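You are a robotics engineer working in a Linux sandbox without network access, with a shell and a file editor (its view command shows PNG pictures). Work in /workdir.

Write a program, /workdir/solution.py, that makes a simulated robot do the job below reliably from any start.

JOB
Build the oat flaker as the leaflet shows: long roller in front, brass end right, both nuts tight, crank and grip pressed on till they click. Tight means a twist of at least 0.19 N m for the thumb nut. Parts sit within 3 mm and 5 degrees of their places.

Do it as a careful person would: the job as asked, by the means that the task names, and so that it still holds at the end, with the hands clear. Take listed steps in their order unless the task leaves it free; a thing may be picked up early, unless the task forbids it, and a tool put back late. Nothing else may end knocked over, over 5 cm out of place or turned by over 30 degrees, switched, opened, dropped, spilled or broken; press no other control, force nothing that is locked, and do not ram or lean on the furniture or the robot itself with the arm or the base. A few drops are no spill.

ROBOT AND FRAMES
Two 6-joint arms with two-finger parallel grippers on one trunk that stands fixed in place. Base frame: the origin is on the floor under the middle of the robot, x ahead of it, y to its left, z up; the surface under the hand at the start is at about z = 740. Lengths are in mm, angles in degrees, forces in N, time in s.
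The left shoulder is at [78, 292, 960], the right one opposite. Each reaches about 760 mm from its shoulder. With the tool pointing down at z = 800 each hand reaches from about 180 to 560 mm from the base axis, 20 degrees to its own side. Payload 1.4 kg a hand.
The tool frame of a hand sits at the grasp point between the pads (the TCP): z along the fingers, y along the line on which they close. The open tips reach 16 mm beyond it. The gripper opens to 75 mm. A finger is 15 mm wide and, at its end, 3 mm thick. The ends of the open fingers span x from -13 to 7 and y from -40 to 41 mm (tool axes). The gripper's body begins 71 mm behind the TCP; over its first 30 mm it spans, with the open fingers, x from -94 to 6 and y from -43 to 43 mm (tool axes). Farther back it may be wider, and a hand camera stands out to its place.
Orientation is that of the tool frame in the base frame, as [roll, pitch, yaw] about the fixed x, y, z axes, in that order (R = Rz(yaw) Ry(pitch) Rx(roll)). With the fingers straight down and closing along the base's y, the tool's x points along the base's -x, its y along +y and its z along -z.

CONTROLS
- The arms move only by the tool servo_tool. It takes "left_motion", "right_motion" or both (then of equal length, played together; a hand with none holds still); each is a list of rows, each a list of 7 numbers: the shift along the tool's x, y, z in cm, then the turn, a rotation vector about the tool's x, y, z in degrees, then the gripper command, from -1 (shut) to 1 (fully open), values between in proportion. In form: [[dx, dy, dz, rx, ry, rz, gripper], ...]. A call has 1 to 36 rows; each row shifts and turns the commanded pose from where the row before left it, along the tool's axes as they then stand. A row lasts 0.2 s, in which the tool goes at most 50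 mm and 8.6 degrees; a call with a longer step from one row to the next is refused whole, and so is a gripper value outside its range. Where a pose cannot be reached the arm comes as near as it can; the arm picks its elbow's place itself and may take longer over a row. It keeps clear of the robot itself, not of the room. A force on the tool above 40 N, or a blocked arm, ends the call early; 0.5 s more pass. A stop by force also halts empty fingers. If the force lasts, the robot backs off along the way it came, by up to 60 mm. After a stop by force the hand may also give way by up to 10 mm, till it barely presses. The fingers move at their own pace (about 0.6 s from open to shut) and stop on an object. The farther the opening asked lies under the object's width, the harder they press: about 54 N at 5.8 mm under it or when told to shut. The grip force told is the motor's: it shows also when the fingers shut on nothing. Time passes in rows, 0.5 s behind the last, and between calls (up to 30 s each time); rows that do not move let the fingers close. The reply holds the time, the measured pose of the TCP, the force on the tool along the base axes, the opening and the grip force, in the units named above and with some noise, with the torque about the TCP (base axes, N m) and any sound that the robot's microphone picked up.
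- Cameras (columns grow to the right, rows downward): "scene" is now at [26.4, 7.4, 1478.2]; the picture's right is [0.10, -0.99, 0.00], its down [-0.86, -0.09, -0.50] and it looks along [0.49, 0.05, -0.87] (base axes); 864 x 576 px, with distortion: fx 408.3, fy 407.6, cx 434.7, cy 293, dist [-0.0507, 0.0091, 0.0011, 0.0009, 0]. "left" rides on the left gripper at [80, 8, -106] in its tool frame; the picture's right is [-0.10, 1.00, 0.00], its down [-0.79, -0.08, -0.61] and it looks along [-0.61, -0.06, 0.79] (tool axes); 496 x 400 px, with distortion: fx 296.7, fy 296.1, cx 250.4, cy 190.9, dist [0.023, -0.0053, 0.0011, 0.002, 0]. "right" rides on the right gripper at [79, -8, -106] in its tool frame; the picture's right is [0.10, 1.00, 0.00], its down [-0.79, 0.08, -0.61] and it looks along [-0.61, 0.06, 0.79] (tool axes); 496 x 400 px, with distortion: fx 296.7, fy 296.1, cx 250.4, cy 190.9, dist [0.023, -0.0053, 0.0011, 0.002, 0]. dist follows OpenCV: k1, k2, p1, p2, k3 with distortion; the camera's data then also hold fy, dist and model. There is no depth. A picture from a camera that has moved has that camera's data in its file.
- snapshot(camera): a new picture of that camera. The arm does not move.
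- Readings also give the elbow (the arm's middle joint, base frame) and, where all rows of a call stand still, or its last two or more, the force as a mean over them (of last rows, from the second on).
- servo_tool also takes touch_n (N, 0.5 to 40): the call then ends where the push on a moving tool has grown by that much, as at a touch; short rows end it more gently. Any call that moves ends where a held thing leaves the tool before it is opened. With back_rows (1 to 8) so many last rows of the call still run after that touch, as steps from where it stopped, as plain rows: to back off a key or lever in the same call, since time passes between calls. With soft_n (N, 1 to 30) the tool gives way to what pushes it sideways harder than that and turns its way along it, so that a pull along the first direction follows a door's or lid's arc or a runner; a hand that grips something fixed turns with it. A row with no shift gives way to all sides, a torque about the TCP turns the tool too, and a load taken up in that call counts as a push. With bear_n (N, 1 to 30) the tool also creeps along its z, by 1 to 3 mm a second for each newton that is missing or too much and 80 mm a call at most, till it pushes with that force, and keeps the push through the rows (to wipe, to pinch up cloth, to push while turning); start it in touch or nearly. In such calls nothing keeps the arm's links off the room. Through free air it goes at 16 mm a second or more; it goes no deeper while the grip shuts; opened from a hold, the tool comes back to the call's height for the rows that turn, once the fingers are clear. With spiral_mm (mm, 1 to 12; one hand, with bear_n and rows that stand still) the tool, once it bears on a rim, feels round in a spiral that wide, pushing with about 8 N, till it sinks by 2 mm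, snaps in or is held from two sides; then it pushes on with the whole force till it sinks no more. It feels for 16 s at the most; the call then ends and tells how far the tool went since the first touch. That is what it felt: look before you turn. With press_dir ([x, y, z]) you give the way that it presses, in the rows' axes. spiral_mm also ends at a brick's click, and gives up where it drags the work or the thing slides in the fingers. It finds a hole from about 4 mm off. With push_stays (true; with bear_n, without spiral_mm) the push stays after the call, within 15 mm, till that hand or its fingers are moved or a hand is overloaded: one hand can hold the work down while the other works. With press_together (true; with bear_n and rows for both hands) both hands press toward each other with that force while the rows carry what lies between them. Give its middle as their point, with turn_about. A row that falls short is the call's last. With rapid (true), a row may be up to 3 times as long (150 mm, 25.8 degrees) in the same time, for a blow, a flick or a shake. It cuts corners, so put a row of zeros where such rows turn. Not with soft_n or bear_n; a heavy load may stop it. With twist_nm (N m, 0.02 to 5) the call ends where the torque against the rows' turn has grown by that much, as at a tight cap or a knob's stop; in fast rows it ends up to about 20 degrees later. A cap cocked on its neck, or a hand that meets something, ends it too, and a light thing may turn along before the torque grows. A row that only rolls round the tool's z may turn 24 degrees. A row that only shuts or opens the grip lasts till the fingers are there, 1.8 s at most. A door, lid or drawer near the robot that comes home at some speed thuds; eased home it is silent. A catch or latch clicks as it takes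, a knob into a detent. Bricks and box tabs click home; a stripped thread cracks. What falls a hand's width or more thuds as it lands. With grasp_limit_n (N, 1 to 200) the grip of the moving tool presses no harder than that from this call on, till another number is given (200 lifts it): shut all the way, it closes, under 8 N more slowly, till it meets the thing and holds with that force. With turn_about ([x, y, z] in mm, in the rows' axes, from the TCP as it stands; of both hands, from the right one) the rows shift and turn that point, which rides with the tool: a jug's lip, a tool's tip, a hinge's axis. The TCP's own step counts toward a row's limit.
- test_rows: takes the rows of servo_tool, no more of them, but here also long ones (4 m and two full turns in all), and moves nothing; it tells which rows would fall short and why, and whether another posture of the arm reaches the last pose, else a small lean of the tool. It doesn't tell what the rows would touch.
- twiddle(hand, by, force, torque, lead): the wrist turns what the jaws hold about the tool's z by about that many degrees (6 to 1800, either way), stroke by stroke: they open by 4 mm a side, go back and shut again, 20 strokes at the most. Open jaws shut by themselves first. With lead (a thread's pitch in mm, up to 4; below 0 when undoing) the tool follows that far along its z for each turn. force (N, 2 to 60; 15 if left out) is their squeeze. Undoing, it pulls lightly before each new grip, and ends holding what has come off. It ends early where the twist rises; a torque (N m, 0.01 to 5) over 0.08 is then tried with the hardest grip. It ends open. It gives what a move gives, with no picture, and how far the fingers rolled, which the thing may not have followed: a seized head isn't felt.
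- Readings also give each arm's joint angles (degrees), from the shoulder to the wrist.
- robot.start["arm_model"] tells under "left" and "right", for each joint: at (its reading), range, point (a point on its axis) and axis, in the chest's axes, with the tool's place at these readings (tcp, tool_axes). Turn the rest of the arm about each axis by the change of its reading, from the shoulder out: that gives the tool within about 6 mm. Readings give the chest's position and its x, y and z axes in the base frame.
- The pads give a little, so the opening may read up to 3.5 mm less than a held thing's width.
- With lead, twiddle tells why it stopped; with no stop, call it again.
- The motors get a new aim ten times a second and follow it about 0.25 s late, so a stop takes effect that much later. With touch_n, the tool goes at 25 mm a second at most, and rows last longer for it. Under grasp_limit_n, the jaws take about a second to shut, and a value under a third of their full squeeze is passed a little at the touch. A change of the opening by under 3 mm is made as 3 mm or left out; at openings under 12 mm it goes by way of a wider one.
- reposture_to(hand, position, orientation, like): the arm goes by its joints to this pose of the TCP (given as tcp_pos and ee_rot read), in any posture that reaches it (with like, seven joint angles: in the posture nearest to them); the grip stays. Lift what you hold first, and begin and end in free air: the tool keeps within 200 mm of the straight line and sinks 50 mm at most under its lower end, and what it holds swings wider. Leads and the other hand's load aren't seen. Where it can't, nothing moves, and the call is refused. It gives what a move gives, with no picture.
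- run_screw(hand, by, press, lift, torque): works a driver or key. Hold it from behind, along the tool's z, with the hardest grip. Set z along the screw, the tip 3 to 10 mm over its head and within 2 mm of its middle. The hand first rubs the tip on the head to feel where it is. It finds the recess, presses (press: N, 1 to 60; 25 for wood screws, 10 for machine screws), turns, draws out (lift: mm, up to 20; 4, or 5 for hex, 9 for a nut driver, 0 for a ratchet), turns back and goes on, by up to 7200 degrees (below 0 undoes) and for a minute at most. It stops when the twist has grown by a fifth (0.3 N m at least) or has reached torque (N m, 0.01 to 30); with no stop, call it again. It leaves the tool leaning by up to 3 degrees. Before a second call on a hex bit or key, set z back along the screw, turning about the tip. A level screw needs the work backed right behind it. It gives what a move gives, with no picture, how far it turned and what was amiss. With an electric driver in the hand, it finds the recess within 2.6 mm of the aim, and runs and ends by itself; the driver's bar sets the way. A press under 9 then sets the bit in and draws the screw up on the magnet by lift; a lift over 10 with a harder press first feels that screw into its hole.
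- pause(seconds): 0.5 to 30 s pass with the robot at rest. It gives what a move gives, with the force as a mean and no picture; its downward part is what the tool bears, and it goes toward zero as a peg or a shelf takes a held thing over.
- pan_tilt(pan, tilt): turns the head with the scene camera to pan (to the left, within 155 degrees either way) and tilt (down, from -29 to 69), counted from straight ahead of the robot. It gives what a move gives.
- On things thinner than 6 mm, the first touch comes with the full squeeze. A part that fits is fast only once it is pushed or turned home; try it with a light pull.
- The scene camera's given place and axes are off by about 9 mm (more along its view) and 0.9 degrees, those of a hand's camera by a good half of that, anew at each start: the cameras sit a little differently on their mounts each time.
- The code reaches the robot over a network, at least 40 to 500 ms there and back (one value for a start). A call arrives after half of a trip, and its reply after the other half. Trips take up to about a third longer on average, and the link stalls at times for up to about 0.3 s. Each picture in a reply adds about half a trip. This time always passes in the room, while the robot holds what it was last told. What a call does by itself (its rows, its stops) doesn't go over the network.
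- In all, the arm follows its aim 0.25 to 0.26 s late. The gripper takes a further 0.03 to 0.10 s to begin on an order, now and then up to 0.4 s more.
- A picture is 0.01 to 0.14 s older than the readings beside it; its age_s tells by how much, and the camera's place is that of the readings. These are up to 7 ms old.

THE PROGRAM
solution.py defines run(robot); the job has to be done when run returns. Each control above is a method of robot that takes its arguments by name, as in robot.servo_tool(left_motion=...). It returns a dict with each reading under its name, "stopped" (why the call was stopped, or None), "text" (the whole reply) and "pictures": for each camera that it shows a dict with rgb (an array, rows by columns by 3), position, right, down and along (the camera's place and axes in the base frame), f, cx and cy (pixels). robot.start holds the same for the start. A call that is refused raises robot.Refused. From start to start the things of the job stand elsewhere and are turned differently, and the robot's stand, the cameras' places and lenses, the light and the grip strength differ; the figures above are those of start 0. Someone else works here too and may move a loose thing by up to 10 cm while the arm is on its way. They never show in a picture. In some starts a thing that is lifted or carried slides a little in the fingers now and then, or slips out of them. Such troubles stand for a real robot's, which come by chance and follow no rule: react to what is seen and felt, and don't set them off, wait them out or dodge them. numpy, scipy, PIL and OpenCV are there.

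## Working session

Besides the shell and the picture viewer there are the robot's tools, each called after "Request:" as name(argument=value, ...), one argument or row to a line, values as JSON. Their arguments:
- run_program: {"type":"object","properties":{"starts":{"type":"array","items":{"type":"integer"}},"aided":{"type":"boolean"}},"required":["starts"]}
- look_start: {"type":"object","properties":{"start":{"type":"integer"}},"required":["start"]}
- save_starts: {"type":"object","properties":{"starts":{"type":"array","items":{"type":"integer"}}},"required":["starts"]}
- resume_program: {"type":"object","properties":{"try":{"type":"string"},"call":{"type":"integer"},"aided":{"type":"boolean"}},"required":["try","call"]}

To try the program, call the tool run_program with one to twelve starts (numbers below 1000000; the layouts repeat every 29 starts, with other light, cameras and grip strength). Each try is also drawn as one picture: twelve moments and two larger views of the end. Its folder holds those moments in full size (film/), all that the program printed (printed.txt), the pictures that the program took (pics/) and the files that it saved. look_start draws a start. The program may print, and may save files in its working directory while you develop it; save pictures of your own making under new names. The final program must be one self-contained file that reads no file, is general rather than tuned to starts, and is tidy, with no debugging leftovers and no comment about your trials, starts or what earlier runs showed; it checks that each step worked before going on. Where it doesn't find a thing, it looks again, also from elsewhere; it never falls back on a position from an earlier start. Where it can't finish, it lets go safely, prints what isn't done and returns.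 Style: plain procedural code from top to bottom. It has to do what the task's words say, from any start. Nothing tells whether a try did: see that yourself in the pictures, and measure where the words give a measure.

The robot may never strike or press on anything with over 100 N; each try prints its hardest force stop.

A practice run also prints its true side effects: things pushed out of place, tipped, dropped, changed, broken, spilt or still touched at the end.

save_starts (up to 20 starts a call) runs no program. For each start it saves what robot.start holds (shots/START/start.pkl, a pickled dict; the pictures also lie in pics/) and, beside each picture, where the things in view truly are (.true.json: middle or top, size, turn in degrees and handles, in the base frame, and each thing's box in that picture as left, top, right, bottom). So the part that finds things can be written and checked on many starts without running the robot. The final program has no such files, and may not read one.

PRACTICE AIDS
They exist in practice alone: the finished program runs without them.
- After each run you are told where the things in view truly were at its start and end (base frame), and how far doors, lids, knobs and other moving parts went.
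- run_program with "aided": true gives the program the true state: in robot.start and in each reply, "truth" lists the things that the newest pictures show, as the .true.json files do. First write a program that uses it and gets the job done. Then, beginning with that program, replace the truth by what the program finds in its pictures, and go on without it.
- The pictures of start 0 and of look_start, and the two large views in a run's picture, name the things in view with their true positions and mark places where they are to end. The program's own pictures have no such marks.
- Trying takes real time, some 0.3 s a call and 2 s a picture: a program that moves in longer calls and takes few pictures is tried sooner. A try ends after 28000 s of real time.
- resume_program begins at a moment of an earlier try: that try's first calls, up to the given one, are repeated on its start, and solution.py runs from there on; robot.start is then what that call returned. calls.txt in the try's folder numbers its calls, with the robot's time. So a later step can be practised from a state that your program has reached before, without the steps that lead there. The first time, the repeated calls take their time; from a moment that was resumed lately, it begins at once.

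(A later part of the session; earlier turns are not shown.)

```bash
cd /workdir; cat src/c_parts.py src/h_plan.py
```

```text
# ------------------------------------------------------------------ the parts
# Each part has the axes of the finished flaker: x to the right, y to the back, z up.

BOTH = (-1, 1)
X, Y, Z = np.eye(3)
ROUGH, LOOSE = 2.0, 4.0


def span(side, a, b):
    return sorted((side * a, side * b))


def walls(levels, thick, colour):
    """A square funnel through levels of (height, half length, half width)."""
    found = []
    for pair in zip(levels, levels[1:]):
        for s in BOTH:
            for along in BOTH:
                found.append(solid([((s, u)[::along][0] * (x - d), (s, u)[::along][1] * (y - d), z)
                                    for z, x, y in pair for d in (0, thick) for u in BOTH], colour))
    return found


def resting(shape, down):
    """The pose in which a shape lies on z = 0, over the origin, with about this side down."""
    planes = ConvexHull(shape["points"]).equations
    way = -(planes[:, :3] @ shape["centre"] + planes[:, 3]) / np.maximum(planes[:, :3] @ down, 1e-9)
    up = -down if shape["spin"] is not None else -planes[way.argmin(), :3]
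    T = inv(frame(shape["centre"], np.cross(up, X if abs(up[0]) < 0.7 else Y), up))
    return shift(z=-apply(T, shape["points"])[:, 2].min()) @ T


def flat(width, axis, *centres, fault=0.0):
    """Places where a part can be pinched along an axis. From a fault of ROUGH on, that is only good for moving it;
    from LOOSE on, the part shifts in the fingers."""
    return [(np.array(centre, float), axis, width, fault) for centre in centres]


def around(width, axis, *centres, angles=range(0, 180, 15), fault=0.0):
    """Places where something round can be pinched from all sides."""
    return [pinch for a in angles for pinch in flat(width, apply(turn(axis, a), np.eye(3)[(axis + 2) % 3]), *centres, fault=fault)]


def askew(width, axis, *centres, angle=22):
    """Pinches that meet a part at an angle, so that it turns as the fingers shut."""
    return [pinch for side in BOTH for pinch in flat(width, apply(turn(2, side * angle), axis), *centres, fault=LOOSE)]


def part(solids, holes=(), centre=None, downs=(-Z,), usual=1, spin=None, twin=None, mark=None, faint=0.0, pinches=(), step=2.5):
    """A part's shape with the sides it can lie on (`downs`, of which the first `usual` are likely), the axis it is round about (`spin`),
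    and the axis of a half turn that changes nothing (`twin`) or the one solid that shows a half turn about z (`mark`).
    `faint` is the share of its edges that hardly show."""
    shape = model(solids + [mark] if mark else solids, holes, step)
    shape.update(centre=shape["mid"] if centre is None else np.array(centre, float), usual=usual, spin=spin, faint=faint, pinches=pinches,
                 twins=[EYE] if twin is None else [EYE, turn(twin, 180)], mark=mark and model([mark]))
    spins = [EYE] if spin is None else [turn(spin, a) for a in range(0, 360, 15)]
    return dict(shape, rests=[resting(shape, down) for down in downs], alike=np.array([A @ B for A in shape["twins"] for B in spins]))


def roller(**more):
    solids = [rod(0, (0, 0), 18, (-30.8, 30.8), "steel"), *[rod(0, (0, 0), 3.9, span(s, 30.8, 72), "steel") for s in BOTH]]
    shape = part(solids, centre=(0, 0, 0), spin=0, pinches=flat(36, Y, (0, 0, 0), (-16, 0, 0), (16, 0, 0)), **more)
    return dict(shape, rests=[shift(z=28), shift(z=18)])


PARTS = dict(
    base=part([box(88.2, 68.8, (0, 13.2), "green"), box(35.6, 68.3, (13.2, 18.7), "wood"),
               *[box(span(s, 54.4, 87.9), 68.3, (13.2, 18.7), "wood") for s in BOTH],
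               *[box(span(s, 35.6, 54.4), span(t, 55.3, 68.3), (13.2, 18.7), "wood") for s in BOTH for t in BOTH],
               *[rod(2, (45 * s, 0), 2.85, (13.2, 148), "steel") for s in BOTH]],
              centre=(0, 0, 15), mark=box(29.5, (51, 60.4), (18.7, 30.1), "wood")),
    cheek=part([box(8.9, 55, (0, 75), "wood"), box(8.9, 10.2, (75, 105), "wood"),
                *[box(8.9, span(s, 27, 55), (75, 105), "wood") for s in BOTH]], [(2, (0, 0), 3.5, 105)],
               downs=(-Z, X, Y, Z), twin=2,
               pinches=flat(18, X, *[(0, y, z) for y in (0, 20, 40) for z in (15, 40, 62)], (0, 0, 90), (0, 41, 90))
               + flat(28, Y, (0, 41, 92), fault=ROUGH) + flat(20.4, Y, (0, 0, 92), fault=ROUGH)),
    bearing=part([box(12.6, 4.3, (0, 7.7), "bronze"), *[box(12.6, span(s, 4.3, 7.83), (0, 30), "bronze") for s in BOTH],
                  *[box(span(s, 9.5, 12.6), span(t, 7.83, 11.05), (0, 30), "bronze") for s in BOTH for t in BOTH]],
                 downs=(-Z, X, Y, Z), twin=2, step=1.5,
                 pinches=flat(25.2, X, (0, 0, 15), (0, 0, 20)) + flat(22.1, Y, (0, 0, 15), fault=ROUGH) + flat(30, Z, (0, 0, 15), fault=ROUGH)
                 + askew(33, X, (0, 0, 15), angle=30) + askew(33, Y, (0, 0, 15), angle=30)),
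    short=roller(twin=2),
    long=roller(mark=rod(0, (0, 0), 3.9, (72, 98), "brass")),
    keeper=part([box(8.95, 55, (13.3, 25), "brown"), *[box(8.9, span(s, 14.85, 22.45), (0, 13.3), "brown") for s in BOTH]],
                [(2, (0, 0), 3.5, 25)], centre=(0, 0, 17), downs=(-Z, X, Z), twin=2,
                pinches=flat(18, X, *[(0, y, 19) for y in (0, 19, 38, 48)]) + flat(11.7, Z, (0, 0, 19), (0, 38, 19), fault=ROUGH)
                + around(21, 1, *[(0, y, 19) for y in (0, 35, 47)], angles=(30, 45, 60, 120, 135, 150), fault=LOOSE)
                + around(16, 1, (0, 0, 19), (0, 38, 19), angles=(75, 105), fault=LOOSE)),
    deck=part([*[box(span(s, 23.5, 60), 55, (0, 7.7), "green") for s in BOTH], *[box(23.5, span(s, 17.6, 55), (0, 7.7), "green") for s in BOTH]],
              [(2, (45 * s, 0), 3.7, 7.7) for s in BOTH], twin=2,
              pinches=flat(36.5, X, *[(41.75, y, 4.5) for y in (-9, 0, 9)]) + flat(37.4, Y, *[(x, 36.3, 4.5) for x in (-13, 0, 13)])
              + askew(45, X, (41.75, 0, 4.5)) + askew(46, Y, (0, 36.3, 4.5))),
    nut=part([rod(2, (0, 0), 12.25, (0, 16), "brass")], downs=(-Z, X), spin=2, step=1.5,
             pinches=flat(24.5, Y, (0, 0, 9)) + flat(16, Z, (0, 0, 8), fault=ROUGH)),
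    crank=part([rod(0, (0, 0), 11, (0, 15.4), "red"), box((0, 9.65), 7.25, (-71, -7), "red"), rod(0, (0, -62.7), 3.7, (9.65, 27.8), "steel")],
               [(0, (0, 0), 5.3, 0)], centre=(7, 0, -27), downs=(-Y, Y, -X, X), usual=3,
               pinches=flat(15.4, X, (7.7, 0, 0)) + flat(9.65, X, (4.8, 0, -24)) + flat(9.65, X, (4.8, 0, -40), fault=ROUGH)
               + flat(22, Y, (7.7, 0, 0)) + flat(14.5, Y, (4.8, 0, -30))),
    grip=part([rod(0, (0, 0), 10.6, (0, 47), "brown")], downs=(-X, -Z), usual=2, spin=0, step=2.0, pinches=flat(21.2, Y, (24, 0, 0), (34, 0, 0))),
    hopper=part(walls([(0, 21.2, 16), (6.5, 21.2, 16)], 3, "cream") + walls([(6.5, 24.7, 18.5), (24.1, 24.7, 18.5), (70.1, 48, 43), (88, 48, 43)], 3, "cream"),
                centre=(0, 0, 53), downs=(-Z, X, Y, Z), twin=2, faint=0.1,
                pinches=flat(3, X, *[(46.5, y, 80) for y in (-24, 0, 24)]) + flat(3, Y, *[(x, 41.5, 80) for x in (-28, 0, 28)])
                + flat(49.4, X, (0, 0, 14)) + flat(37, Y, (0, 0, 14))
                + askew(18, X, (46.5, -8, 82), (46.5, 8, 82)) + askew(18, Y, (-12, 41.5, 82), (12, 41.5, 82))),
    lid=part([box(44.3, 39.3, (0, 7.5), "wood"), box(50, 45, (7.5, 13.2), "wood"), rod(2, (0, 0), 7.6, (13.2, 23.9), "brown"),
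              rod(2, (0, 0), 10.9, (23.9, 34), "brown")], centre=(0, 0, 9), twin=2, faint=0.1, pinches=around(21.8, 2, (0, 0, 28))),
    box=part([box(35, 50.1, (0, 3.4), "wood"), *walls([(3.4, 35, 50.1), (45, 35, 50.1)], 3.85, "wood"),
              rod(1, (0, 26), 5, (-59.3, -50.1), "brown"), rod(1, (0, 26), 7.7, (-67.8, -59.3), "brown")], centre=(0, -3, 18), downs=(-Z, X, -X),
             pinches=flat(3.85, X, *[(33.1 * s, y, 35) for s in BOTH for y in (-30, 0, 30)]) + flat(3.85, Y, (0, 48.2, 35), (0, -48.2, 40))
             + around(15.4, 1, (0, -63.5, 26))),
    rack=part([box(58.3, 50.2, (0, 5.8), "wood"), *[box(span(s, 45.4, 55.3), y, z, "wood") for s in BOTH for y, z in (
        (50.2, (5.8, 24)), (31.2, (24, 30.6)), ((39.6, 50.2), (24, 30.6)), ((-50.2, -39.6), (24, 30.6)))]], twin=2),
    leaflet=part([solid([(x, y + d, z) for x in (-218, 218) for y, z in ((0, 0), (154, 268)) for d in (0, 3)], "paper")], step=8.0))
PARTS["leaflet"].update(rests=[shift(y=-77)], yaws=(-130, -50))


# ------------------------------------------------------------------ choosing how to hold a part

PAD_POINTS = (((-5, 0), 0.0), ((-1.5, 7), 0.2), ((0.5, 13), 0.7), ((4.3, 13.4), 1.1), ((-3.3, 13.4), 1.1))
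STANDOFF = 45.0


def grasps_of(shape):
    """All ways to pinch a part: the tool's pose in the part's frame, the width, and how poor a hold it is."""
    if "grasps" not in shape:
        rows = []
        for centre, axis, width, fault in shape["pinches"]:
            across = np.cross(axis, X if abs(axis[0]) < 0.7 else Y)
            across = -Z if abs(axis[2]) < 0.01 else across
            lever = shape["centre"] - centre
            poor = fault + 0.008 * np.linalg.norm(lever) + 0.012 * abs(np.cross(lever, Z) @ axis)
            for side in BOTH:
                for angle in range(0, 360, 15):
                    for (x, z), shallow in PAD_POINTS:
                        rows.append((frame(centre, side * axis, across) @ turn(1, angle) @ shift(-x, 0, -z), width, poor + shallow, fault))
        shape["grasps"] = dict(zip(("pose", "width", "cost", "fault"), map(np.array, zip(*rows))), fits={})
    return shape["grasps"]


def openings_for(width):
    return [min(75.0, max(width + more, 13.0)) for more in (16, 10, 6)]


def self_fit(shape, g):
    """The openings with which the hand is clear of the part itself in this grasp."""
    grasps = grasps_of(shape)
    if g not in grasps["fits"]:
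        world, T = bounded([(shape, EYE, 0.0)]), grasps["pose"][g]
        body = [(PALM, T, 3.0), (LENS, T @ MOUNT["left"], 12.0)]
        good = room(body, world, 1.0, -1e6) >= 1 and all(
            room(finger_shapes(T, grasps["width"][g] + more), world, need, -1e6) >= need for more, need in ((3, 0.5), (6, 2.0)))
        grasps["fits"][g] = [width for width in openings_for(grasps["width"][g])
                             if good and room(finger_shapes(T, width), world, 1.2, -1e6) >= 1.2]
    return grasps["fits"][g]


def pose_cost(hand, T, width, ways=()):
    """How awkward tool poses are for a hand, with these shifts of them; infinite if out of reach or in the table."""
    spare = slack(hand, T)
    for way in ways:
        spare = np.minimum(spare, slack(hand, shift(*way) @ T) + 1)
    tips = T[..., 2, 3] + 16 * T[..., 2, 2] + np.minimum(-5 * T[..., 2, 0], 6.3 * T[..., 2, 0]) - np.abs(T[..., 2, 1]) * (width / 2 + 6)
    body = T[..., 2, 3] + (T[..., 2, :3] @ LOW_POINTS[hand].T).min(-1)
    gaze = T[..., 2, :3] @ MOUNT[hand][:3, 2]
    cost = 3.0 / (1 + np.maximum(spare, 0) / 4) + 0.5 * (1 + T[..., 2, 2]) + 0.05 * np.maximum(TABLE + 25 - body, 0) + 2 * np.maximum(gaze + 0.3, 0)
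    if arms[hand]["shunned"]:
        cost = cost + 0.5 * (np.abs(joints_for(hand, T)[..., None, :] - arms[hand]["shunned"]).max(-1) < 15).sum(-1) ** 1.5
    return np.where((spare > 0.5) & (tips > TABLE + 0.8) & (body > TABLE + 3) & (T[..., 2, 2] < 0.1), cost, np.inf)


def access(hand, T, openings, world):
    """An opening and a straight way out from the tool pose T, past all things, or None."""
    up = Z - T[2, 1] * T[:3, 1]
    for opening in openings:
        if room(robot_shapes(hand, T, opening), world, 0.7) < 0.7:
            continue
        for way in (-T[:3, 2], up - T[:3, 2], up):
            way = way * STANDOFF / (np.linalg.norm(way) + 1e-9)
            if slack(hand, shift(*way) @ T) > 0 and all(
                    room(robot_shapes(hand, shift(*way * share) @ T, opening), world, need) >= need
                    for share, need in ((1.0, 5.0), (0.2, 0.7), (0.45, 0.7), (0.7, 1.5))):
                return opening, way
    return None


def stance(name, pose, out=25 * Z, fine=False, sighted=False, likes=None):
    """The costs of all grasps on a part at a pose that it leaves or reaches along `out`, by hand, like pose and grasp.
    They may be limited to fine ones, and to those in which the hand's camera looks down."""
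    shape = PARTS[things[name]["kind"]]
    grasps, likes = grasps_of(shape), shape["alike"] if likes is None else likes
    T = (pose @ likes)[:, None] @ grasps["pose"]
    cost = np.array([pose_cost(hand, T, grasps["width"], (out,)) for hand in HANDS])
    if fine:
        cost[:, :, grasps["fault"] >= ROUGH] = np.inf
    if sighted:
        cost[:, T[..., 2, :3] @ MOUNT["left"][:3, 2] > 0] = np.inf
    worlds = [surroundings(hand, (name,), PARKED[OTHER[hand]]) for hand in HANDS]
    return dict(shape=shape, pose=pose, likes=likes, out=out, tools=T, cost=cost, worlds=worlds, known={})


def checked_hold(at, h, g):
    """The cheapest way for a hand to take a grasp without touching anything else, or None."""
    if (h, g) not in at["known"]:
        at["known"][h, g] = None
        shape, hand, openings = at["shape"], HANDS[h], self_fit(at["shape"], g)
        for v in np.argsort(at["cost"][h, :, g])[:8] if openings else ():
            if not np.isfinite(at["cost"][h, v, g]):
                break
            T, width, pose = at["tools"][v, g], grasps_of(shape)["width"][g], at["pose"] @ at["likes"][v]
            cramped = 4 - room(finger_shapes(T, width - 1), at["worlds"][h], 4.0, TABLE - 2)
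            found = cramped < 2.5 and access(hand, T, openings, bounded(at["worlds"][h]["items"] + [(shape, pose, 0.0)]))
            shares = np.linspace(0, 1, 2 + int(np.linalg.norm(at["out"]) / 25))[1:]
            if found and all(room(robot_shapes(hand, shift(*at["out"] * share) @ T, width), at["worlds"][h], 0.7) >= 0.7 for share in shares):
                cost = at["cost"][h, v, g] + 0.06 * (width + 16 - found[0]) + 0.5 * cramped
                at["known"][h, g] = dict(hand=hand, g=g, like=at["likes"][v], opening=found[0], way=found[1], cost=cost, pose=pose)
                break
    return at["known"][h, g]


def ranked(cost, most):
    order = np.argsort(cost, axis=None)[:most]
    return [np.unravel_index(k, cost.shape) for k in order[np.isfinite(cost.ravel()[order])]]


def common_grasp(start, end):
    """The best grasp that is good both where a part is and where it goes."""
    own = grasps_of(start["shape"])["cost"]
    cost = start["cost"].min(1) + end["cost"].min(1) + own
    best, least = None, np.inf
    for h, g in ranked(cost, 900):
        if cost[h, g] >= least - 0.1:
            break
        holds = checked_hold(end, h, g) and (checked_hold(start, h, g), checked_hold(end, h, g))
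        if holds and holds[0] and holds[0]["cost"] + holds[1]["cost"] + own[g] < least:
            best, least = holds, holds[0]["cost"] + holds[1]["cost"] + own[g]
    return best


def varied_holds(at, most=60):
    """Good holds on a part, for each direction from which a hand can come a deep one and a shallow one."""
    grasps, found = grasps_of(at["shape"]), {}
    for h, g in ranked(at["cost"].min(1) + grasps["cost"], 1200):
        key = (h, g % len(PAD_POINTS) < 2, *np.round(grasps["pose"][g, :3, 1:3].ravel(), 2))
        if key not in found and len(found) < most and checked_hold(at, h, g):
            found[key] = checked_hold(at, h, g)
    return list(found.values())


def hold_costs(shape, poses, holds):
    """For each pose of a part, the cost of the best of these holds there."""
    grasps, best = grasps_of(shape), np.full(len(poses), np.inf)
    for hold in holds:
        T = poses[:, None] @ (shape["alike"] @ grasps["pose"][hold["g"]])
        cost = pose_cost(hold["hand"], T, grasps["width"][hold["g"]], (25 * Z,)).min(1)
        best = np.minimum(best, cost + hold["cost"] + grasps["cost"][hold["g"]])
    return best


def only(at, holds):
    """A stance limited to the grasps of these holds."""
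    cost = np.full_like(at["cost"], np.inf)
    for hold in holds:
        h = HANDS.index(hold["hand"])
        cost[h, :, hold["g"]] = at["cost"][h, :, hold["g"]] + hold["cost"]
    return cost


def spare_poses(name):
    """Poses in which a part could be put down, clear of all else and of the room that is kept for the work, and how crowded each is."""
    shape = PARTS[things[name]["kind"]]
    spots = np.array([(x, y, TABLE) for x in range(260, 640, 12) for y in range(-560, 620, 12)], float)
    apart = 25 - (spots[:, :2] @ belief["bench"][:, :2].T + belief["bench"][:, 2]).max(1) * 2
    for other, T in known_shapes(name) + belief["reserved"]:
        P = apply(inv(T), spots + (0, 0, 10))
        apart = np.minimum(apart, np.linalg.norm(P - np.clip(P, other["low"], other["high"]), axis=1) - 0.12 * other["high"][2])
    apart -= min(shape["radius"], np.linalg.norm(shape["points"] - shape["centre"], axis=1).max())
    far = np.hypot(spots[:, 0] - 60, np.abs(spots[:, 1]) - 300)
    crowding, kept = 0.03 * np.maximum(40 - apart, 0) + 0.004 * np.maximum(far - 400, 0) + 0.02 * np.maximum(290 - far, 0), []
    for k in np.argsort(crowding):
        if len(kept) < 70 and apart[k] > -0.25 * shape["radius"] and all(np.linalg.norm(spots[k] - spots[j]) > 28 + apart[k] / 2 for j in kept):
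            kept.append(k)
    rests = shape["rests"][1:] if things[name]["kind"] in ("long", "short") else shape["rests"]
    rows = [(shift(*spots[k]) @ turn(2, yaw) @ rest, crowding[k] + 0.7 * max(r + 1 - shape["usual"], 0))
            for r, rest in enumerate(rests) for k in kept for yaw in range(0, 360 // len(shape["twins"]), 30)]
    return np.reshape([row[0] for row in rows], (-1, 4, 4)), np.array([row[1] for row in rows])


def is_free(name, pose):
    return all(clearance(PARTS[things[name]["kind"]], pose, other, T, 14.0) >= 14 for other, T in known_shapes(name) + belief["reserved"])


def leaning(shape, poses, axis, angle):
    """Poses of a part that is tipped about one of its own axes, so little that it falls back when let go. Others lie in the table."""
    tipped = [poses @ shift(*shape["centre"]) @ turn(axis, share * angle) @ shift(*-shape["centre"]) for share in (1, 1.3)]
    low, lower = ((T[:, 2, :3] @ shape["points"].T).min(1) + T[:, 2, 3] for T in tipped)
    tipped[0][:, 2, 3] += np.where(lower < low - 0.05, TABLE + 1 - low, -500)
    return tipped[0]


def stopover(name, start, finals, turn_over):
    """A grasp and a spare pose for a part: one from which it can be taken into a final hold, or one on another side.

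    Where the hand cannot tilt far enough to set it down flat, it is let go leaning."""
    shape, firsts = start["shape"], varied_holds(start, 90)
    poses, cost = spare_poses(name)
    cost += 0.002 * np.linalg.norm(poses[:, :3, 3] - start["pose"][:3, 3], axis=1)
    if finals:
        cost += hold_costs(shape, poses, finals)
    if turn_over:
        cost[((shape["alike"][:, :3, :3] @ start["pose"][2, :3]) @ poses[:, 2, :3].T).max(0) > 0.9] = np.inf
    poses, cost = poses[np.isfinite(cost)], cost[np.isfinite(cost)]
    for puts in [poses] + [leaning(shape, poses, axis, 20 * side) for axis in range(3) for side in BOTH if finals or turn_over]:
        hoped, best, least = hold_costs(shape, puts, firsts) + cost, None, np.inf
        for k, in ranked(hoped, 40):
            there = hoped[k] < least - 0.7 and is_free(name, poses[k]) and stance(name, puts[k])
            holds = there and common_grasp(start, dict(there, cost=only(there, firsts)))
            real = cost[k] + holds[1]["cost"] + grasps_of(shape)["cost"][holds[1]["g"]] if holds else np.inf
            there = real < least and stance(name, poses[k])
            if there and (not finals or varied_holds(dict(there, cost=only(there, finals)), 1)):
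                best, least = (holds[0], dict(holds[1], lands=poses[k] @ holds[1]["like"])), real
        if best:
            return best
    return None


def meeting(name, start, finals):
    """A way to pass a part from hand to hand into one of the final holds.

    Returns the giver's holds where the part lies and in the air, and the taker's holds in the air and at the end."""
    shape = start["shape"]
    grasps, world = grasps_of(shape), surroundings("left", (name,), PARKED["right"])
    spots = dice.uniform((290, -220, 830), (460, 260, 1080), (12000, 3))
    apart = np.linalg.norm(spots[:, None] - np.clip(spots[:, None], world["low"], world["high"]), axis=2).min(1)
    poses = np.array([frame(spot, np.cross(way, other), way) @ shift(*-shape["centre"])
                      for spot, (way, other) in zip(spots, dice.normal(size=(len(spots), 2, 3)))])[apart > 45 + shape["radius"]]
    costs, pairs = {}, []
    for first, final in itertools.product(varied_holds(start), finals):
        if first["hand"] != final["hand"] and grasps["fault"][first["g"]] < LOOSE:
            A = grasps["pose"][first["g"]]
            pairs += [(sum(hold["cost"] + grasps["cost"][hold["g"]] for hold in (first, final)) + facing, first, final, v)
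                      for v, facing in enumerate((shape["alike"] @ grasps["pose"][final["g"]])[:, :3, 2] @ A[:3, 2]) if facing < 0.3]
    for _, first, final, v in sorted(pairs, key=lambda pair: pair[0])[:1500]:
        holds, likes = (first, final), (EYE, shape["alike"][v])
        tools = [like @ grasps["pose"][hold["g"]] for hold, like in zip(holds, likes)]
        widths = [grasps["width"][hold["g"]] for hold in holds]
        if room(finger_shapes(tools[0], widths[0]), bounded(finger_shapes(tools[1], widths[1])), 5, -1e6) < 5:
            continue
        keys = [(hold["hand"], hold["g"], k * v) for k, hold in enumerate(holds)]
        for key, T, width in zip(keys, tools, widths):
            if key not in costs:
                costs[key] = pose_cost(key[0], poses @ T, width)
        for k, in ranked(costs[keys[0]] + costs[keys[1]] + 0.004 * poses[:, 2, 3], 3):
            aloft = []
            for hold, like, T, other, width in zip(holds, likes, tools, tools[::-1], widths[::-1]):
                there = bounded(surroundings(hold["hand"], (name,), poses[k] @ other, width)["items"] + [(shape, poses[k], 0.0)])
                found = access(hold["hand"], poses[k] @ T, self_fit(shape, hold["g"])[:2], there)
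                if not found:
                    break
                aloft.append(dict(hold, opening=found[0], way=found[1], pose=poses[k] @ like))
            if len(aloft) == 2:
                return first, *aloft, final
    return None
```

```bash
cd /workdir; cat src/g_move.py; cat dev/cr4.py; cat dev/cr3.py; cat /tmp/cams.py; cat dev/all.sh; cat dev/fake.py
```

```text
# ------------------------------------------------------------------ moving

class Mishap(Exception):
    """A step did not go as meant and has to be tried again."""


PLATFORM = hull_of([box((-100, 160), 420, (700, 862)), *[rod(2, (60, 300 * s), 55, (862, 1010), n=12) for s in BOTH]], 15.0)
MAST = hull_of([box((-70, 60), 60, (862, 1550))], 15.0)
CEILING = 1270.0
PARKED = {hand: shift(220, 520 * SIDE[hand], 1010) @ turn(2, 40 * SIDE[hand]) @ DOWN for hand in HANDS}
OTHER = dict(left="right", right="left")
LOW_POINTS = {hand: np.vstack([PALM["points"][:8] + (0, 0, 4), apply(MOUNT[hand], LENS["points"]) + (5, 0, 0)]) for hand in HANDS}
dice = np.random.default_rng(0)


def reading_in(reply, hand):
    roll, pitch, yaw = reply[hand + "_ee_rot"]
    return shift(*reply[hand + "_tcp_pos"]) @ turn(2, yaw) @ turn(1, pitch) @ turn(0, roll)


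def note_sound(reply):
    belief["clicked"] |= any(word in str(reply.get("heard")) for word in ("snap", "click"))


def note_reply(reply):
    for hand, arm in arms.items():
        note_reading(hand, reading_in(reply, hand))
        arm.update(width=reply[hand + "_grip_width"], force=np.array(reply[hand + "_ft_force"]), torque=np.array(reply[hand + "_torque"]))
    note_sound(reply)


def slack(hand, T):
    """How many degrees the tightest joint has to spare with the tool truly at T; below zero T is out of reach."""
    error, foot = arms[hand]["error"], shoulder(hand)
    q = joints_for(hand, foot @ inv(twist(error[15:21])) @ inv(foot) @ T) - np.degrees(error[:6])
    return np.minimum(q - JOINT_LOW, JOINT_HIGH - q).min(-1)


def shun(hand, T):
    """Notes a tool pose that led to a mishap, so that the next plan favours other postures."""
    arms[hand]["shunned"].append(joints_for(hand, T))


def bounded(items):
    """Shapes with their poses, berths and bounding boxes."""
    points = [apply(T, shape["points"]) for shape, T, _ in items]
    return dict(items=items, low=np.array([P.min(0) for P in points]), high=np.array([P.max(0) for P in points]))


def load_of(hand, T):
    name = arms[hand]["holds"]
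    return [(PARTS[things[name]["kind"]], T @ things[name]["local"], 0.0)] if name else []


def surroundings(hand, skip=(), idle=None, span=0.0):
    """All that a hand must keep clear of. `idle` is where the other hand will be, and `span` the width of what it will hold there."""
    other = OTHER[hand]
    T, span = (where(other), arms[other]["span"]) if idle is None else (idle, span)
    items = [(PARTS[thing["kind"]], where(name), 12.0 if name == "leaflet" or not thing["found"] else 0.0) for name, thing in things.items()
             if (thing["found"] or thing["lingers"]) and name not in skip and thing["parent"] != hand]
    arm = [(shape, U, 2 + 1.5 * berth if span else 12 + berth) for shape, U, berth in robot_shapes(other, T, span or 75)]
    return bounded(items + [(PLATFORM, EYE, 0.0), (MAST, EYE, 0.0)] + arm)


def room(shapes, world, most, floor=TABLE):
    """The least distance from the shapes to the world and the table, as far as it is under `most`."""
    for shape, T, berth in shapes:
        P = apply(T, shape["points"])
        low, high = P.min(0), P.max(0)
        most = min(most, low[2] - floor - berth)
        for k in np.flatnonzero(((world["low"] < high + most + berth + 22) & (world["high"] > low - most - berth - 22)).all(1)):
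            other, U, more = world["items"][k]
            if (world["low"][k] < high + most + berth + more).all() and (world["high"][k] > low - most - berth - more).all():
                most = min(most, clearance(other, U, shape, T, most + berth + more + 0.01) - berth - more)
        if most < -1:
            break
    return most


def play(robot, paths, **options):
    """Sends each hand through its list of aims, one a row, with the opening that is set for it."""
    count = max(len(path) for path in paths.values())
    for first in range(0, count, 36):
        rows = {}
        for hand, path in paths.items():
            arm, rows[hand + "_motion"] = arms[hand], []
            for k in range(first, min(first + 36, count)):
                aim = path[min(k, len(path) - 1)]
                step = untwist(inv(arm["aim"]) @ aim)
                rows[hand + "_motion"].append([*map(float, step[:3] / 10), *map(float, np.degrees(step[3:])), float(arm["opening"] / 37.5 - 1)])
                arm["aim"] = arm["aim"] @ twist(step)
        reply = robot.servo_tool(**rows, **options)
        note_reply(reply)
        lost = [hand for hand, arm in arms.items() if arm["holds"] and (
            arm["width"] < 0.3 * arm["span"] - 0.5 or "(%s hand): the held thing left" % hand in (reply["stopped"] or ""))]
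        if lost or reply["stopped"] or "out of reach" in reply["text"]:
            for hand in paths:
                arms[hand]["aim"] = arms[hand]["reading"]
            for hand in lost:
                lose(arms[hand]["holds"])
                arms[hand].update(holds=None, span=0.0)
            raise Mishap(reply["stopped"] or ("a part slipped out" if lost else "a pose was out of reach"))
    return reply


def lose(name):
    """Notes that a part is no longer where it was believed to be, and may lie on any side. Unless it fell, it may linger there."""
    things[name].update(found=False, fell=True, lingers=things[name]["parent"] not in HANDS)
    lay(name, where(name))


def line(A, B, step, degrees=7.0):
    """Poses along the straight way from A to B, with shorter steps toward the end."""
    distance, angle = gap(A, B)
    n = int(max(distance / step, angle / degrees) * 1.3) + 1
    return [blend(A, B, 1 - (1 - (k + 1) / n) ** 1.3) for k in range(n)]


def joint_aim(hand, goal):
    """The joint angles to aim at, so that the tool truly comes to the goal."""
    return joints_for(hand, reading_for(hand, goal)) + arms[hand]["trail"]


def note_trail(hand, share=1.0):
    """Notes by how much the joints of a hand trail their aims: all of it in free air, a share of it where it might touch something."""
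    arm = arms[hand]
    arm["trail"] = arm["trail"] + share * (joints_for(hand, arm["aim"]) - joints_for(hand, arm["reading"]) - arm["trail"])
    if share == 1:
        arm["free"] = arm["trail"]


def play_joints(robot, rows, **options):
    """Sends each hand through its rows of joint angles."""
    paths = {hand: [arms[hand]["aim"]] for hand in rows}
    for row in zip(*rows.values()):
        goals = {hand: chain(hand, q)[-1] for hand, q in zip(rows, row)}
        count = 1 + int(max(max(np.divide(gap(paths[hand][-1], T), (45, 8.3))) for hand, T in goals.items()))
        for hand, T in goals.items():
            paths[hand] += [blend(paths[hand][-1], T, (k + 1) / count) for k in range(count)]
    return play(robot, {hand: path[1:] for hand, path in paths.items()}, **options)


def glide(robot, hand, goal, step=12.0, shake=False):
    """Moves the tool straight to a goal. A fading shake at the end frees the joints of their friction."""
    rows = [joint_aim(hand, T) for T in line(where(hand), goal, step)]
    if shake:
        rows = rows[:-1] + [rows[-1] + size * FRICTION for size in np.repeat([1.6, -1.35, 1.1, -0.8, 0.5], 2)] + rows[-1:]
    play_joints(robot, {hand: rows})


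def settle(robot, hand, goal, mm=1.2, degrees=0.8, tries=2):
    """Brings the tool closely to a goal in free air."""
    arm = arms[hand]
    for _ in range(tries):
        glide(robot, hand, goal, 9, True)
        distance, angle = gap(where(hand), goal)
        if gap(chain(hand, joints_for(hand, arm["reading"]) + arm["free"])[-1], arm["aim"])[0] > 15:
            arm["trail"] = arm["free"]
            relax(robot, hand)
            raise Mishap("the %s hand met something" % hand)
        note_trail(hand, 0.95 if distance > 2 else 0.6)
        if distance < mm and angle < degrees:
            return


def lead_for(hand, T, point, force, torque=0.0):
    """By how much the aims of the soft joints have to lead for the tool at T to bear on a point with a force (N) and torque (N mm)."""
    frames = chain(hand, joints_for(hand, T))
    return np.array([F[:3, axis] @ (np.cross(point - F[:3, 3], force) + torque) for F, axis in zip(frames, JOINT_AXES)]) / STIFFNESS


def bearing_on(hand, T, point, force, torque=0.0):
    """The joint angles to aim at, so that the tool stays at T while it bears on a point."""
    return joint_aim(hand, T) + lead_for(hand, T, point, force, torque)


def relax(robot, *hands):
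    """Lets hands stop pushing."""
    play_joints(robot, {hand: np.linspace(joints_for(hand, arms[hand]["aim"]), joint_aim(hand, where(hand)), 4)[1:] for hand in hands})


def set_opening(robot, hand, opening, squeeze=200):
    arms[hand]["opening"] = min(opening, 75.0)
    play(robot, {hand: [arms[hand]["aim"]] * 3}, grasp_limit_n=squeeze)


def route(hand, goal, width, berth):
    """Joint angles to pass through on a way to the goal that keeps a berth from all things, or None."""
    world, start = surroundings(hand), where(hand)

    def shapes(T):
        return load_of(hand, T) + robot_shapes(hand, T, width)

    ends = [(T, room(shapes(T), world, berth + 2)) for T in (start, goal)]

    def free(a, b):
        n = int(np.abs(b - a) @ (0.4, 0.4, 0.3, 0.2, 0.2, 0.15) / 1.2) + 1
        for k in sorted(range(1, n + 1), key=lambda k: -(k & -k)):
            T = chain(hand, a + (b - a) * k / n)[-1]
            need = min(berth, *[least - 1.5 + berth / 120 * np.dot(gap(T, end), (1, 1.5)) for end, least in ends])
            if room(shapes(T), world, need) < need:
                return False
        return True

    def raised(q, by, nod):
        return np.clip(q + (0, -by, 0, by * nod, 0, 0), JOINT_LOW, JOINT_HIGH)

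    def shortened(corners):
        for i, j in sorted(itertools.combinations(range(len(corners)), 2), key=lambda pair: pair[0] - pair[1]):
            if j > i + 2 and free(corners[i], corners[j]):
                return shortened(corners[:i + 1] + corners[j:])
        return corners

    a, b = joints_for(hand, start), joints_for(hand, goal)
    if free(a, b):
        return [a, b]
    trees = [[[a]], [[b]]]
    lifts = [(by, nod) for by in (10, 20, 32) for nod in (1, 0)]
    for n in range(300):
        own, far = trees[n % 2], trees[1 - n % 2]
        if n < 2 * len(lifts):
            path = own[0]
            q = raised(path[-1], *lifts[n // 2])
        else:
            path = own[dice.integers(len(own))]
            q = raised(path[-1] + dice.normal(size=6) * (12, 8, 14, 16, 16, 25) * dice.uniform(0.2, 1.5), dice.uniform(0, 15), dice.uniform())
        if chain(hand, q)[-1][2, 3] < CEILING and free(path[-1], q):
            own.append(path + [q])
            for other in sorted(far, key=lambda other: np.abs(other[-1] - q).sum() - 30 * (len(other) > 1))[:2]:
                if free(q, other[-1]):
                    whole = own[-1] + other[::-1]
                    return shortened(whole[::-1] if n % 2 else whole)
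    return None


def travel(robot, hand, goal, opening=None):
    """Moves a hand round all that is in its way, and sets its opening meanwhile."""
    arm = arms[hand]
    width = arm["span"] if arm["holds"] else max(arm["width"], opening or 0)
    corners = route(hand, goal, width, 18.0) or route(hand, goal, width, 10.0) or route(hand, goal, width, 5.0)
    if not corners:
        shun(hand, goal)
        raise Mishap("no free way for the %s hand" % hand)
    if opening is not None:
        arm["opening"] = min(opening, 75.0)
    if gap(arm["aim"], arm["reading"])[0] > 5:
        arm["aim"] = arm["reading"]
    corners = [joints_for(hand, arm["aim"])] + [joints_for(hand, reading_for(hand, chain(hand, q)[-1])) for q in corners[1:]]
    path, fastest = [arm["aim"]], 30.0 if arm["holds"] else 45.0
    for a, b in zip(corners, corners[1:]):
        poses = [chain(hand, q)[-1] for q in np.linspace(a, b, 2 + int(np.abs(b - a).max() / 0.6))]
        for T, after in zip(poses[1:], poses[2:]):
            distance, angle = gap(path[-1], after)
            if distance > min(fastest, 10 + 0.6 * min(gap(T, end)[0] for end in (poses[0], poses[-1]))) or angle > 8:
                path.append(T)
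        path.append(poses[-1])
    arm["exit"] = None
    play(robot, {hand: path[1:] + path[-1:]})
    arm["exit"] = goal
    note_trail(hand)


def travel_shut(robot, hand, goal):
    arms[hand]["hold"] = dict(opening=0)
    set_opening(robot, hand, 0)
    travel(robot, hand, goal)


def park(robot, hand, opening=None):
    if gap(where(hand), PARKED[hand])[0] > 30:
        travel(robot, hand, PARKED[hand], opening)
import sys,glob,json,numpy as np,cv2
ns={}; exec(open('/tmp/solution_028.py').read(),ns); globals().update(ns)
tiles=[]
for d in sorted(sum([glob.glob('/workdir/runs/%s_*'%r) for r in sys.argv[1:]],[])):
    P=[]
    for f in sorted(glob.glob(d+'/pics/*.json'),key=lambda f:int(f.split('/')[-1].split('_')[0])):
        n,c=f.split('/')[-1][:-5].split('_'); n=int(n)
        if n<600: continue
        j=json.load(open(f)); C=np.eye(4); C[:3,:3]=np.array([j['right'],j['down'],j['along']]).T; C[:3,3]=j['position']
        P.append((n,c,C@inv(MOUNT[c]) if c!='scene' else None,f[:-4]+'png'))
    for k in range(1,len(P)-2):
        n,c,T,f=P[k]; n2,c2,U,_=P[k+1]
        if c==c2=='right' and 846<T[2,3]<863 and T[2,2]<-0.8 and 893<U[2,3]<912 and abs(joints_for(c,U)[5]+38)<6 and n2-n<6:
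            fell=P[k+2][1]=='right' and P[k+2][2][2,3]>920
            im=cv2.imread(f)[::-1,::-1]; b,g,r=im.astype(float).transpose(2,0,1)
            red=((r>150)&(g<0.56*r)&(b<0.45*r)&(g-b<0.22*r)).astype(np.uint8); red[:200]=0; red[:,:200]=0; red[:,300:]=0
            dt=cv2.distanceTransform(red,2,3); y,x=np.unravel_index(dt.argmax(),dt.shape)
            t=cv2.resize(cv2.getRectSubPix(np.ascontiguousarray(im),(130,70),(float(x-35),float(y))),None,fx=3,fy=3,interpolation=cv2.INTER_CUBIC)
            cv2.putText(t,'%s %d %s'%(d[-12:],n,'FELL' if fell else ''),(3,14),0,.5,(255,0,255),2 if fell else 1); tiles.append(t)
while len(tiles)%4: tiles.append(0*tiles[0])
cv2.imwrite('/tmp/m.png',np.vstack([np.hstack(tiles[k:k+4]) for k in range(0,len(tiles),4)]))
exec(open('/workdir/dev/rec.py').read())
import re
kind='crank'; G=grasps_of(PARTS[kind]); np.set_printoptions(precision=1,suppress=True,linewidth=250); rows=[]
for d in sorted(glob.glob('/workdir/runs/02[1-6]_*')):
    if not os.path.exists(d+'/looks.pkl'): continue
    run=d.split('/')[-1]; L=open(d+'/log.txt').read().split('\n'); R=None
    for i,l in enumerate(L):
        m=re.search(r'fetch -> \(%s,\[(\w+) g(\d+) open(\d+) .*way\[(.*?)\]'%kind,re.sub(' +',' ',l))
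        if m: last=m
        if re.search(r' let_go <%s>$'%kind,l.strip()):
            R=R or looks(run); c=int(l.split()[0]); r=R[max(k for k in R if k<=c and R[k]['rides']==last.group(1))]; B=r['cam']@r['things']['base'][1]; T=inv(B)@r['cam']@r['things'][kind][1]; t=inv(B)@r['tool'][last.group(1)]
            nxt=[x for x in L[i:i+40] if 'MISHAP' in x or 'SWING' in x][:1]
            so=[x for x in L[:i] if 'slide_on' in x and '->' in x]
            s=re.search(r'SWING \[(.*?)\]',nxt[0]) if nxt else None
            rows.append((round(np.degrees(np.arctan2(T[2,1],T[2,2]))/15),run[:3]+'_'+run[9:],'open',last.group(3),'ang %.0f x %.1f'%(np.degrees(np.arctan2(T[2,1],T[2,2])),T[0,3]),'in',(inv(T)@t)[:3,3].round(),'z',t[:3,2],'->',s.group(1) if s else 'FELL',so and so[-1][so[-1].index('rot'):]))
for r in sorted(rows,key=lambda r:r[:2]): print(*r[1:])
import sys,glob,json,numpy as np
ns={}; exec(open('/workdir/solution.py').read(),ns); globals().update(ns)
R=sys.argv[1]; a,b=int(sys.argv[2]),int(sys.argv[3])
np.set_printoptions(precision=0,suppress=True,linewidth=200)
for f in sorted(glob.glob('/workdir/runs/%s/pics/*.json'%R),key=lambda f:int(f.split('/')[-1].split('_')[0])):
    n,c=f.split('/')[-1][:-5].split('_'); n=int(n)
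    if not a<=n<=b or c=='scene': continue
    d=json.load(open(f)); C=np.eye(4); C[:3,:3]=np.array([d['right'],d['down'],d['along']]).T; C[:3,3]=d['position']
    T=C@inv(MOUNT[c]); print(n,c,T[:3,3],'z',T[:3,2]*100,'q',joints_for(c,T))
cd /workdir; export OMP_NUM_THREADS=1 OPENBLAS_NUM_THREADS=1
python3 dev/fake.py $(seq 0 2 28) > /tmp/a.txt 2>&1 & python3 dev/fake.py $(seq 1 2 28) > /tmp/b.txt 2>&1; wait; cat /tmp/a.txt /tmp/b.txt
# offline dry run of the planning: kinematic robot, no pictures.  fake.py layouts...
exec(open('/workdir/dev/base.py').read())
import traceback
sys.path.insert(0,'/workdir/dev'); from lay import layout
KIND={'flaker base':'base','flaker cheek':'cheek','bearing keeper':'keeper','bronze bearing':'bearing','short roller':'short','long roller':'long','flaker deck':'deck','flaker hopper':'hopper','flaker hopper lid':'lid','flake box':'box','thumb nut':'nut'}
OUT=[]
def setup(s):
    arms.clear(); things.clear(); belief.update(cov=np.zeros((0,0)),white={},phantoms=[],reserved=[],clicked=False)
    f='/workdir/dev/states/%d.pkl'%s
    for h in HANDS:
        arms[h]=dict(error=ARM_USUAL.copy(),block=new_block(ARM_SPREAD),reading=PARKED[h],aim=PARKED[h],opening=75.,width=75.,holds=None,span=0.,exit=None,shunned=[],trail=np.zeros(6),free=np.zeros(6),force=np.zeros(3),torque=np.zeros(3)); note_reading(h,PARKED[h])
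    add_thing('scene',None)
    for kind,count in STOCK.items():
        for k in range(count): add_thing(kind if count==1 else '%s %d'%(kind,k+1),kind)
    def place(kind,T):
        n=[n for n in missing() if things[n]['kind']==kind]
        if n: lay(n[0],T,.5,.5); things[n[0]]['found']=True
    if os.path.exists(f):
        for n,t in pickle.load(open(f,'rb'))['things'].items():
            if t['found']: place(t['kind'],t['local'])
    else:
        for x in layout(s):
            k=KIND.get(x['name'])
            if k:
                T=turn(2,x['yaw']+(90 if k in('long','short') else 0))@PARTS[k]['rests'][0]; c=apply(T,PARTS[k]['mid']); place(k,shift(x['centre'][0]-c[0],x['centre'][1]-c[1],TABLE)@T)
        m=(middle_of('short')+apply(where('long'),(0,0,0)))/2; place('rack',shift(m[0],m[1],TABLE)@turn(2,heading(where('short')[:3,0])))
        b=where('base')[:3,3]; place('leaflet',shift(b[0]+180,b[1],TABLE)@turn(2,-90))
        rng=np.random.default_rng(s)
        for n in missing():
            k=things[n]['kind']
            if k:
                for _ in range(999):
                    T=shift(rng.uniform(320,480),rng.uniform(-350,100),TABLE)@turn(2,rng.uniform(0,360))@PARTS[k]['rests'][rng.integers(PARTS[k]['usual']) if k=='grip' else 0]
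                    if all(clearance(PARTS[k],T,o,U,30)>=30 for o,U in known_shapes(n)): place(k,T); break
    note_bench()
def play(robot,paths,**kw):
    for h,p in paths.items():
        T=p[-1].copy(); u,_,v=np.linalg.svd(T[:3,:3]); T[:3,:3]=u@v; arms[h]['aim']=T; note_reading(h,T); arms[h]['width']=max(arms[h]['opening'],arms[h]['span'],5.7)
    return dict(text='',stopped=None)
look=lambda *a:dict(rides=None,mount=EYE)
track_loose=track_held=inspect=is_in_place=lambda *a,**k:True
confirm=lambda *a:None
def refresh(robot):
    for h in HANDS: park(robot,h)
def find_among(view,name,host,poses,sd,least=0):
    put(name,host,poses[0]@turn(0,4.5 if name=='crank' and 'HS' not in OUT else 0),spread(.3,.3)); return True
_rf=reach_for
def reach_for(robot,name,hold,grasp):
    if name=='base' and things['grip']['parent']: OUT.append('HS'); OUT.append(hold['hand'][0]+str(int(hold['opening'])))
    _rf(robot,name,hold,grasp)
settle=lambda robot,hand,goal,*a,**k: glide(robot,hand,goal)
def insert(robot,fit):
    travel(robot,fit['hand'],tool_over(fit,fit['gates'][0]+22)); glide(robot,fit['hand'],tool_over(fit,5 if things[fit['name']]['kind']=='nut' else 0)); T=where(fit['hand'])
    OUT.append('%s%d'%(fit['hand'][0],np.degrees(np.arccos(min(1,-T[2,2]))))); belief['clicked']=False
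_take,_aside,_slide,_so=take,move_aside,plan_slide,set_opening
W={}
def take(robot,name,hold,out,*a):
    if a: OUT.append('H')
    W[hold['hand']]=grasps_of(PARTS[things[name]['kind']])['width'][hold['g']]; _take(robot,name,hold,out,*a); W.clear()
def set_opening(robot,hand,o,*a):
    _so(robot,hand,o,*a)
    if o==0 and hand in W: arms[hand]['width']=W[hand]
_sd=set_down
def set_down(robot,name,hold): OUT.append('~'+name[:4]+'%d'%grasps_of(PARTS[things[name]['kind']])['fault'][hold['g']]); _sd(robot,name,hold)
def plan_slide(path,*a):
    g,c=_slide(path,*a); OUT.append('S%d/%d(%s)'%(c,len(path),','.join("%d@%d"%(x["height"],np.degrees(np.arccos(-x["axes"][2,2]))) for x in g))); return g,c
if os.path.exists('/workdir/dev/fake2.py'): exec(open('/workdir/dev/fake2.py').read())
def keep(f): pickle.dump(dict(arms=arms,things=things,belief=belief),open(f,'wb'))
def back(s,k):
    S=pickle.load(open('/tmp/fk/%d_%d.pkl'%(s,k),'rb')); arms.clear(); things.clear(); arms.update(S['arms']); things.update(S['things']); belief.update(S['belief'])
os.makedirs('/tmp/fk',exist_ok=True)
if __name__=='__main__':
  for s in map(int,sys.argv[1:]):
    setup(s); OUT.clear(); t0=time.time(); worst=0; first=int(os.environ.get('F',0))
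    if first:
        if not os.path.exists('/tmp/fk/%d_%d.pkl'%(s,first)): continue
        back(s,first)
    for k,(label,step,*d) in list(enumerate(STEPS))[first:int(os.environ.get('N',99))]:
        t1=time.time(); keep('/tmp/fk/%d_%d.pkl'%(s,k))
        try: refresh(None); step(None,*d); worst=max(worst,time.time()-t1)
        except Mishap as e: OUT.append('\n   FAIL %d %s: %s'%(k,label,e)); keep('/tmp/fk/%d_99.pkl'%s); break
    print(s,'%.0fs/%.0f'%(time.time()-t0,worst),' '.join(OUT),flush=True)
```

```bash
cd /workdir; export OMP_NUM_THREADS=1 OPENBLAS_NUM_THREADS=1; n=$(grep -n "let_go <crank>" runs/026_start165/log.txt | head -1 | cut -d: -f1); sed -n "$((n-25)),$((n+30))p" runs/026_start165/log.txt | cut -c1-260; echo; head -5 runs/028_start210/calls.txt; ls runs/028_start210 runs/028_start210/film; cat runs/028_start210/printed.txt
```

```text
 818  2003   travel right [404. -80. 855.] ->   
 819  2003   track crank True m0.75/q0.75/L246/s0 m0.72/q0.76/L228/s7 moved [ 0.   0.1  0.2 -0.3  0.1 -0.1]
 819  2003   track base True m0.55/q0.56/L535/s5 m0.58/q0.59/L536/s4 moved [-1.6 -0.8  0.1 -0.   0.2  0.2]
 819  2003   confirm deck:0.82 cheek1:0.79 bearing4:0.72 bearing1:0.73 keeper1:0.49 long:0.62 nut2:0.56 short:0.43
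 819  2003   track long True m0.61/q0.66/L250/s0 m0.61/q0.66/L250/s0 moved [ 0. -0. -0.  0.  0. -0.]
 819  2003   inspect <crank> -> True off [38.1 -3.3  3.2] rot [-0.5  0.   0. ] F [-2. -3. -1.] 
 820  2008   slide_in <crank>
 820  2008    line_up <crank> 16
 822  2010     track crank True m0.71/q0.71/L245/s0 m0.69/q0.70/L244/s5 moved [ 0.   0.   0.  -0.1  0.1 -0.1]
 822  2010     track deck True m0.69/q0.70/L750/s3 m0.70/q0.70/L761/s3 moved [-0.4  0.   0.3 -0.  -0.  -0.1]
 822  2010     confirm base:0.60 cheek1:0.74 keeper1:0.61 bearing4:0.68 bearing1:0.72 long:0.65 nut2:0.50 short:0.43
 822  2010     track long True m0.67/q0.67/L257/s0 m0.65/q0.66/L256/s0 moved [ 0.1 -0.  -0.  -0.  -0.   0. ]
 822  2010     inspect <crank> -> True off [15.3 -0.6 -0.2] rot [-0.3  0.4  0.2] F [1. 0. 0.] 
 822  2010    line_up  ->  off [15.3 -0.6 -0.2] rot [-0.3  0.4  0.2] F [1. 0. 0.] 
 822  2010    slide_on <crank>
 823  2014     lead <crank> 14..7 ->  off [ 9.3 -1.3  0.3] rot [-0.4 -0.5 -0. ] F [ 3.  2. -0.] 
 824  2017     lead <crank> 8..-2 ->  off [ 1.5 -0.9  0.6] rot [-0.1 -0.6 -0.1] F [ 5.  1. -1.] 
 826  2018     track crank True m0.65/q0.66/L245/s0 m0.68/q0.72/L217/s6 moved [-0.   0.1  0.1 -0.1  0.  -0.1]
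 826  2018     track deck True m0.69/q0.70/L903/s2 m0.69/q0.69/L894/s1 moved [ 0.4  0.1 -0.3 -0.   0.1 -0.1]
 826  2018     confirm base:0.59 cheek1:0.73 keeper1:0.73 bearing4:0.69 bearing1:0.65 nut2:0.47 long:0.66 short:0.43
 826  2018     track long True m0.67/q0.67/L207/s1 m0.71/q0.72/L213/s2 moved [ 0.  -0.1 -0.  -0.  -0.   0. ]
 826  2018     inspect <crank> -> True off [ 2.5 -0.8  0.9] rot [-0.4 -0.6 -0.3] F [-2. -3. -2.] 
 826  2018    slide_on  -> True off [ 2.5 -0.8  0.9] rot [-0.4 -0.6 -0.3] F [-2. -3. -2.] 
 826  2018   slide_in  ->  off [ 2.5 -0.8  0.9] rot [-0.4 -0.6 -0.3] F [-2. -3. -2.] 
 826  2018  insert  ->  off [ 2.5 -0.8  0.9] rot [-0.4 -0.6 -0.3] F [-2. -3. -2.] (2s)
 826  2018  let_go <crank>
 827  2020   set_opening right 25.6 ->   
 828  2022 find_swing 
 828  2022  look_at right [398. -58. 817.] 240 35
 829  2025   travel right [ 382. -123.  901.] 75 ->   
 830  2025  look_at  ->   
 830  2025  track base True m0.77/q0.78/L663/s4 m0.79/q0.79/L666/s1 moved [ 1.9 -0.1 -0.6 -0.  -0.1 -0.1]
 830  2025  confirm crank:0.04 deck:0.76 bearing4:0.67 keeper1:0.52 cheek1:0.88 bearing1:0.72 nut2:0.72 long:0.23
 830  2025  find_among crank long ([89.  0.  0.],[89.  0.  0.],[89.  0.  0.],[89.  0.  0.]) 2..0 -> False  
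 830  2025  look_at right [399. -59. 817.] 280 10
 831  2028   travel right [ 341. -130.  932.] 75 ->   
 832  2028  look_at  ->   
 832  2028  track base True m0.71/q0.71/L663/s2 m0.72/q0.72/L666/s0 moved [ 1.1  0.4 -0.5 -0.  -0.1 -0.1]
 832  2028  confirm deck:0.85 crank:0.03 bearing4:0.74 bearing1:0.76 keeper1:0.32 cheek1:0.83 nut2:0.76 short:0.53
 832  2028  find_among crank long ([89.  0.  0.],[89.  0.  0.],[89.  0.  0.],[89.  0.  0.]) 2..0 -> False  
 832  2028  look_at right [399. -59. 817.] 240 60
 833  2032   travel right [ 412. -125.  901.] 75 ->   
 834  2032  look_at  ->   
 834  2032  track base True m0.83/q0.84/L632/s2 m0.83/q0.84/L634/s0 moved [ 1.1  0.4 -0.5  0.  -0.1 -0. ]
 834  2032  confirm crank:0.03 deck:0.86 bearing1:0.61 keeper1:0.57 bearing4:0.69 cheek1:0.88
 834  2032  find_among crank long ([89.  0.  0.],[89.  0.  0.],[89.  0.  0.],[89.  0.  0.]) 2..0 -> False  
 834  2032 MISHAP the crank is not to be seen on its shaft
 834  2032 recover 
 834  2032 refresh 
 835  2038  travel right [ 220. -520. 1010.] None ->   
 836  2038  search crank [415. -59. 842.] 135 -> q0.84 c0.88 m0.84  
 836  2038  hunt 
 836  2038 ==== STEP 14 crank
 836  2038 clear {..} [410.  45. 741.] crank
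 836  2038 clear  -> 0  
 836  2038 slip_on crank long [86.  0.  0.] 12

1 1.7 s pan_tilt
2 3.7 s servo_tool
3 5.6 s servo_tool
4 5.7 s snapshot
5 5.8 s snapshot
runs/028_start210:
calls.txt
film
film.png
pics
printed.txt
solution.py

runs/028_start210/film:
00_0s.png
01_193s.png
02_434s.png
03_777s.png
04_1233s.png
05_1758s.png
06_2156s.png
07_2662s.png
08_3238s.png
09_3630s.png
10_3995s.png
11_4546s.png
base: stopped in row 4 (left hand): the held thing left the tool; the commanded pose is now the measured one
base: the base was not where it had been seen
nut 2: tight, at a twist of 0.34 N m
nut 1: tight, at a twist of 0.36 N m
crank: the crank is not to be seen on its shaft
crank: no crank is to be seen
crank: no crank is to be seen
crank: no crank is to be seen
crank: no crank is to be seen
crank: no crank is to be seen
crank: no crank is to be seen
crank: no crank is to be seen
crank: no crank is to be seen
crank: no crank is to be seen
crank: no crank is to be seen
crank: no crank is to be seen
crank: no crank is to be seen
crank: no crank is to be seen
not done: crank, grip, hopper, lid, box
```

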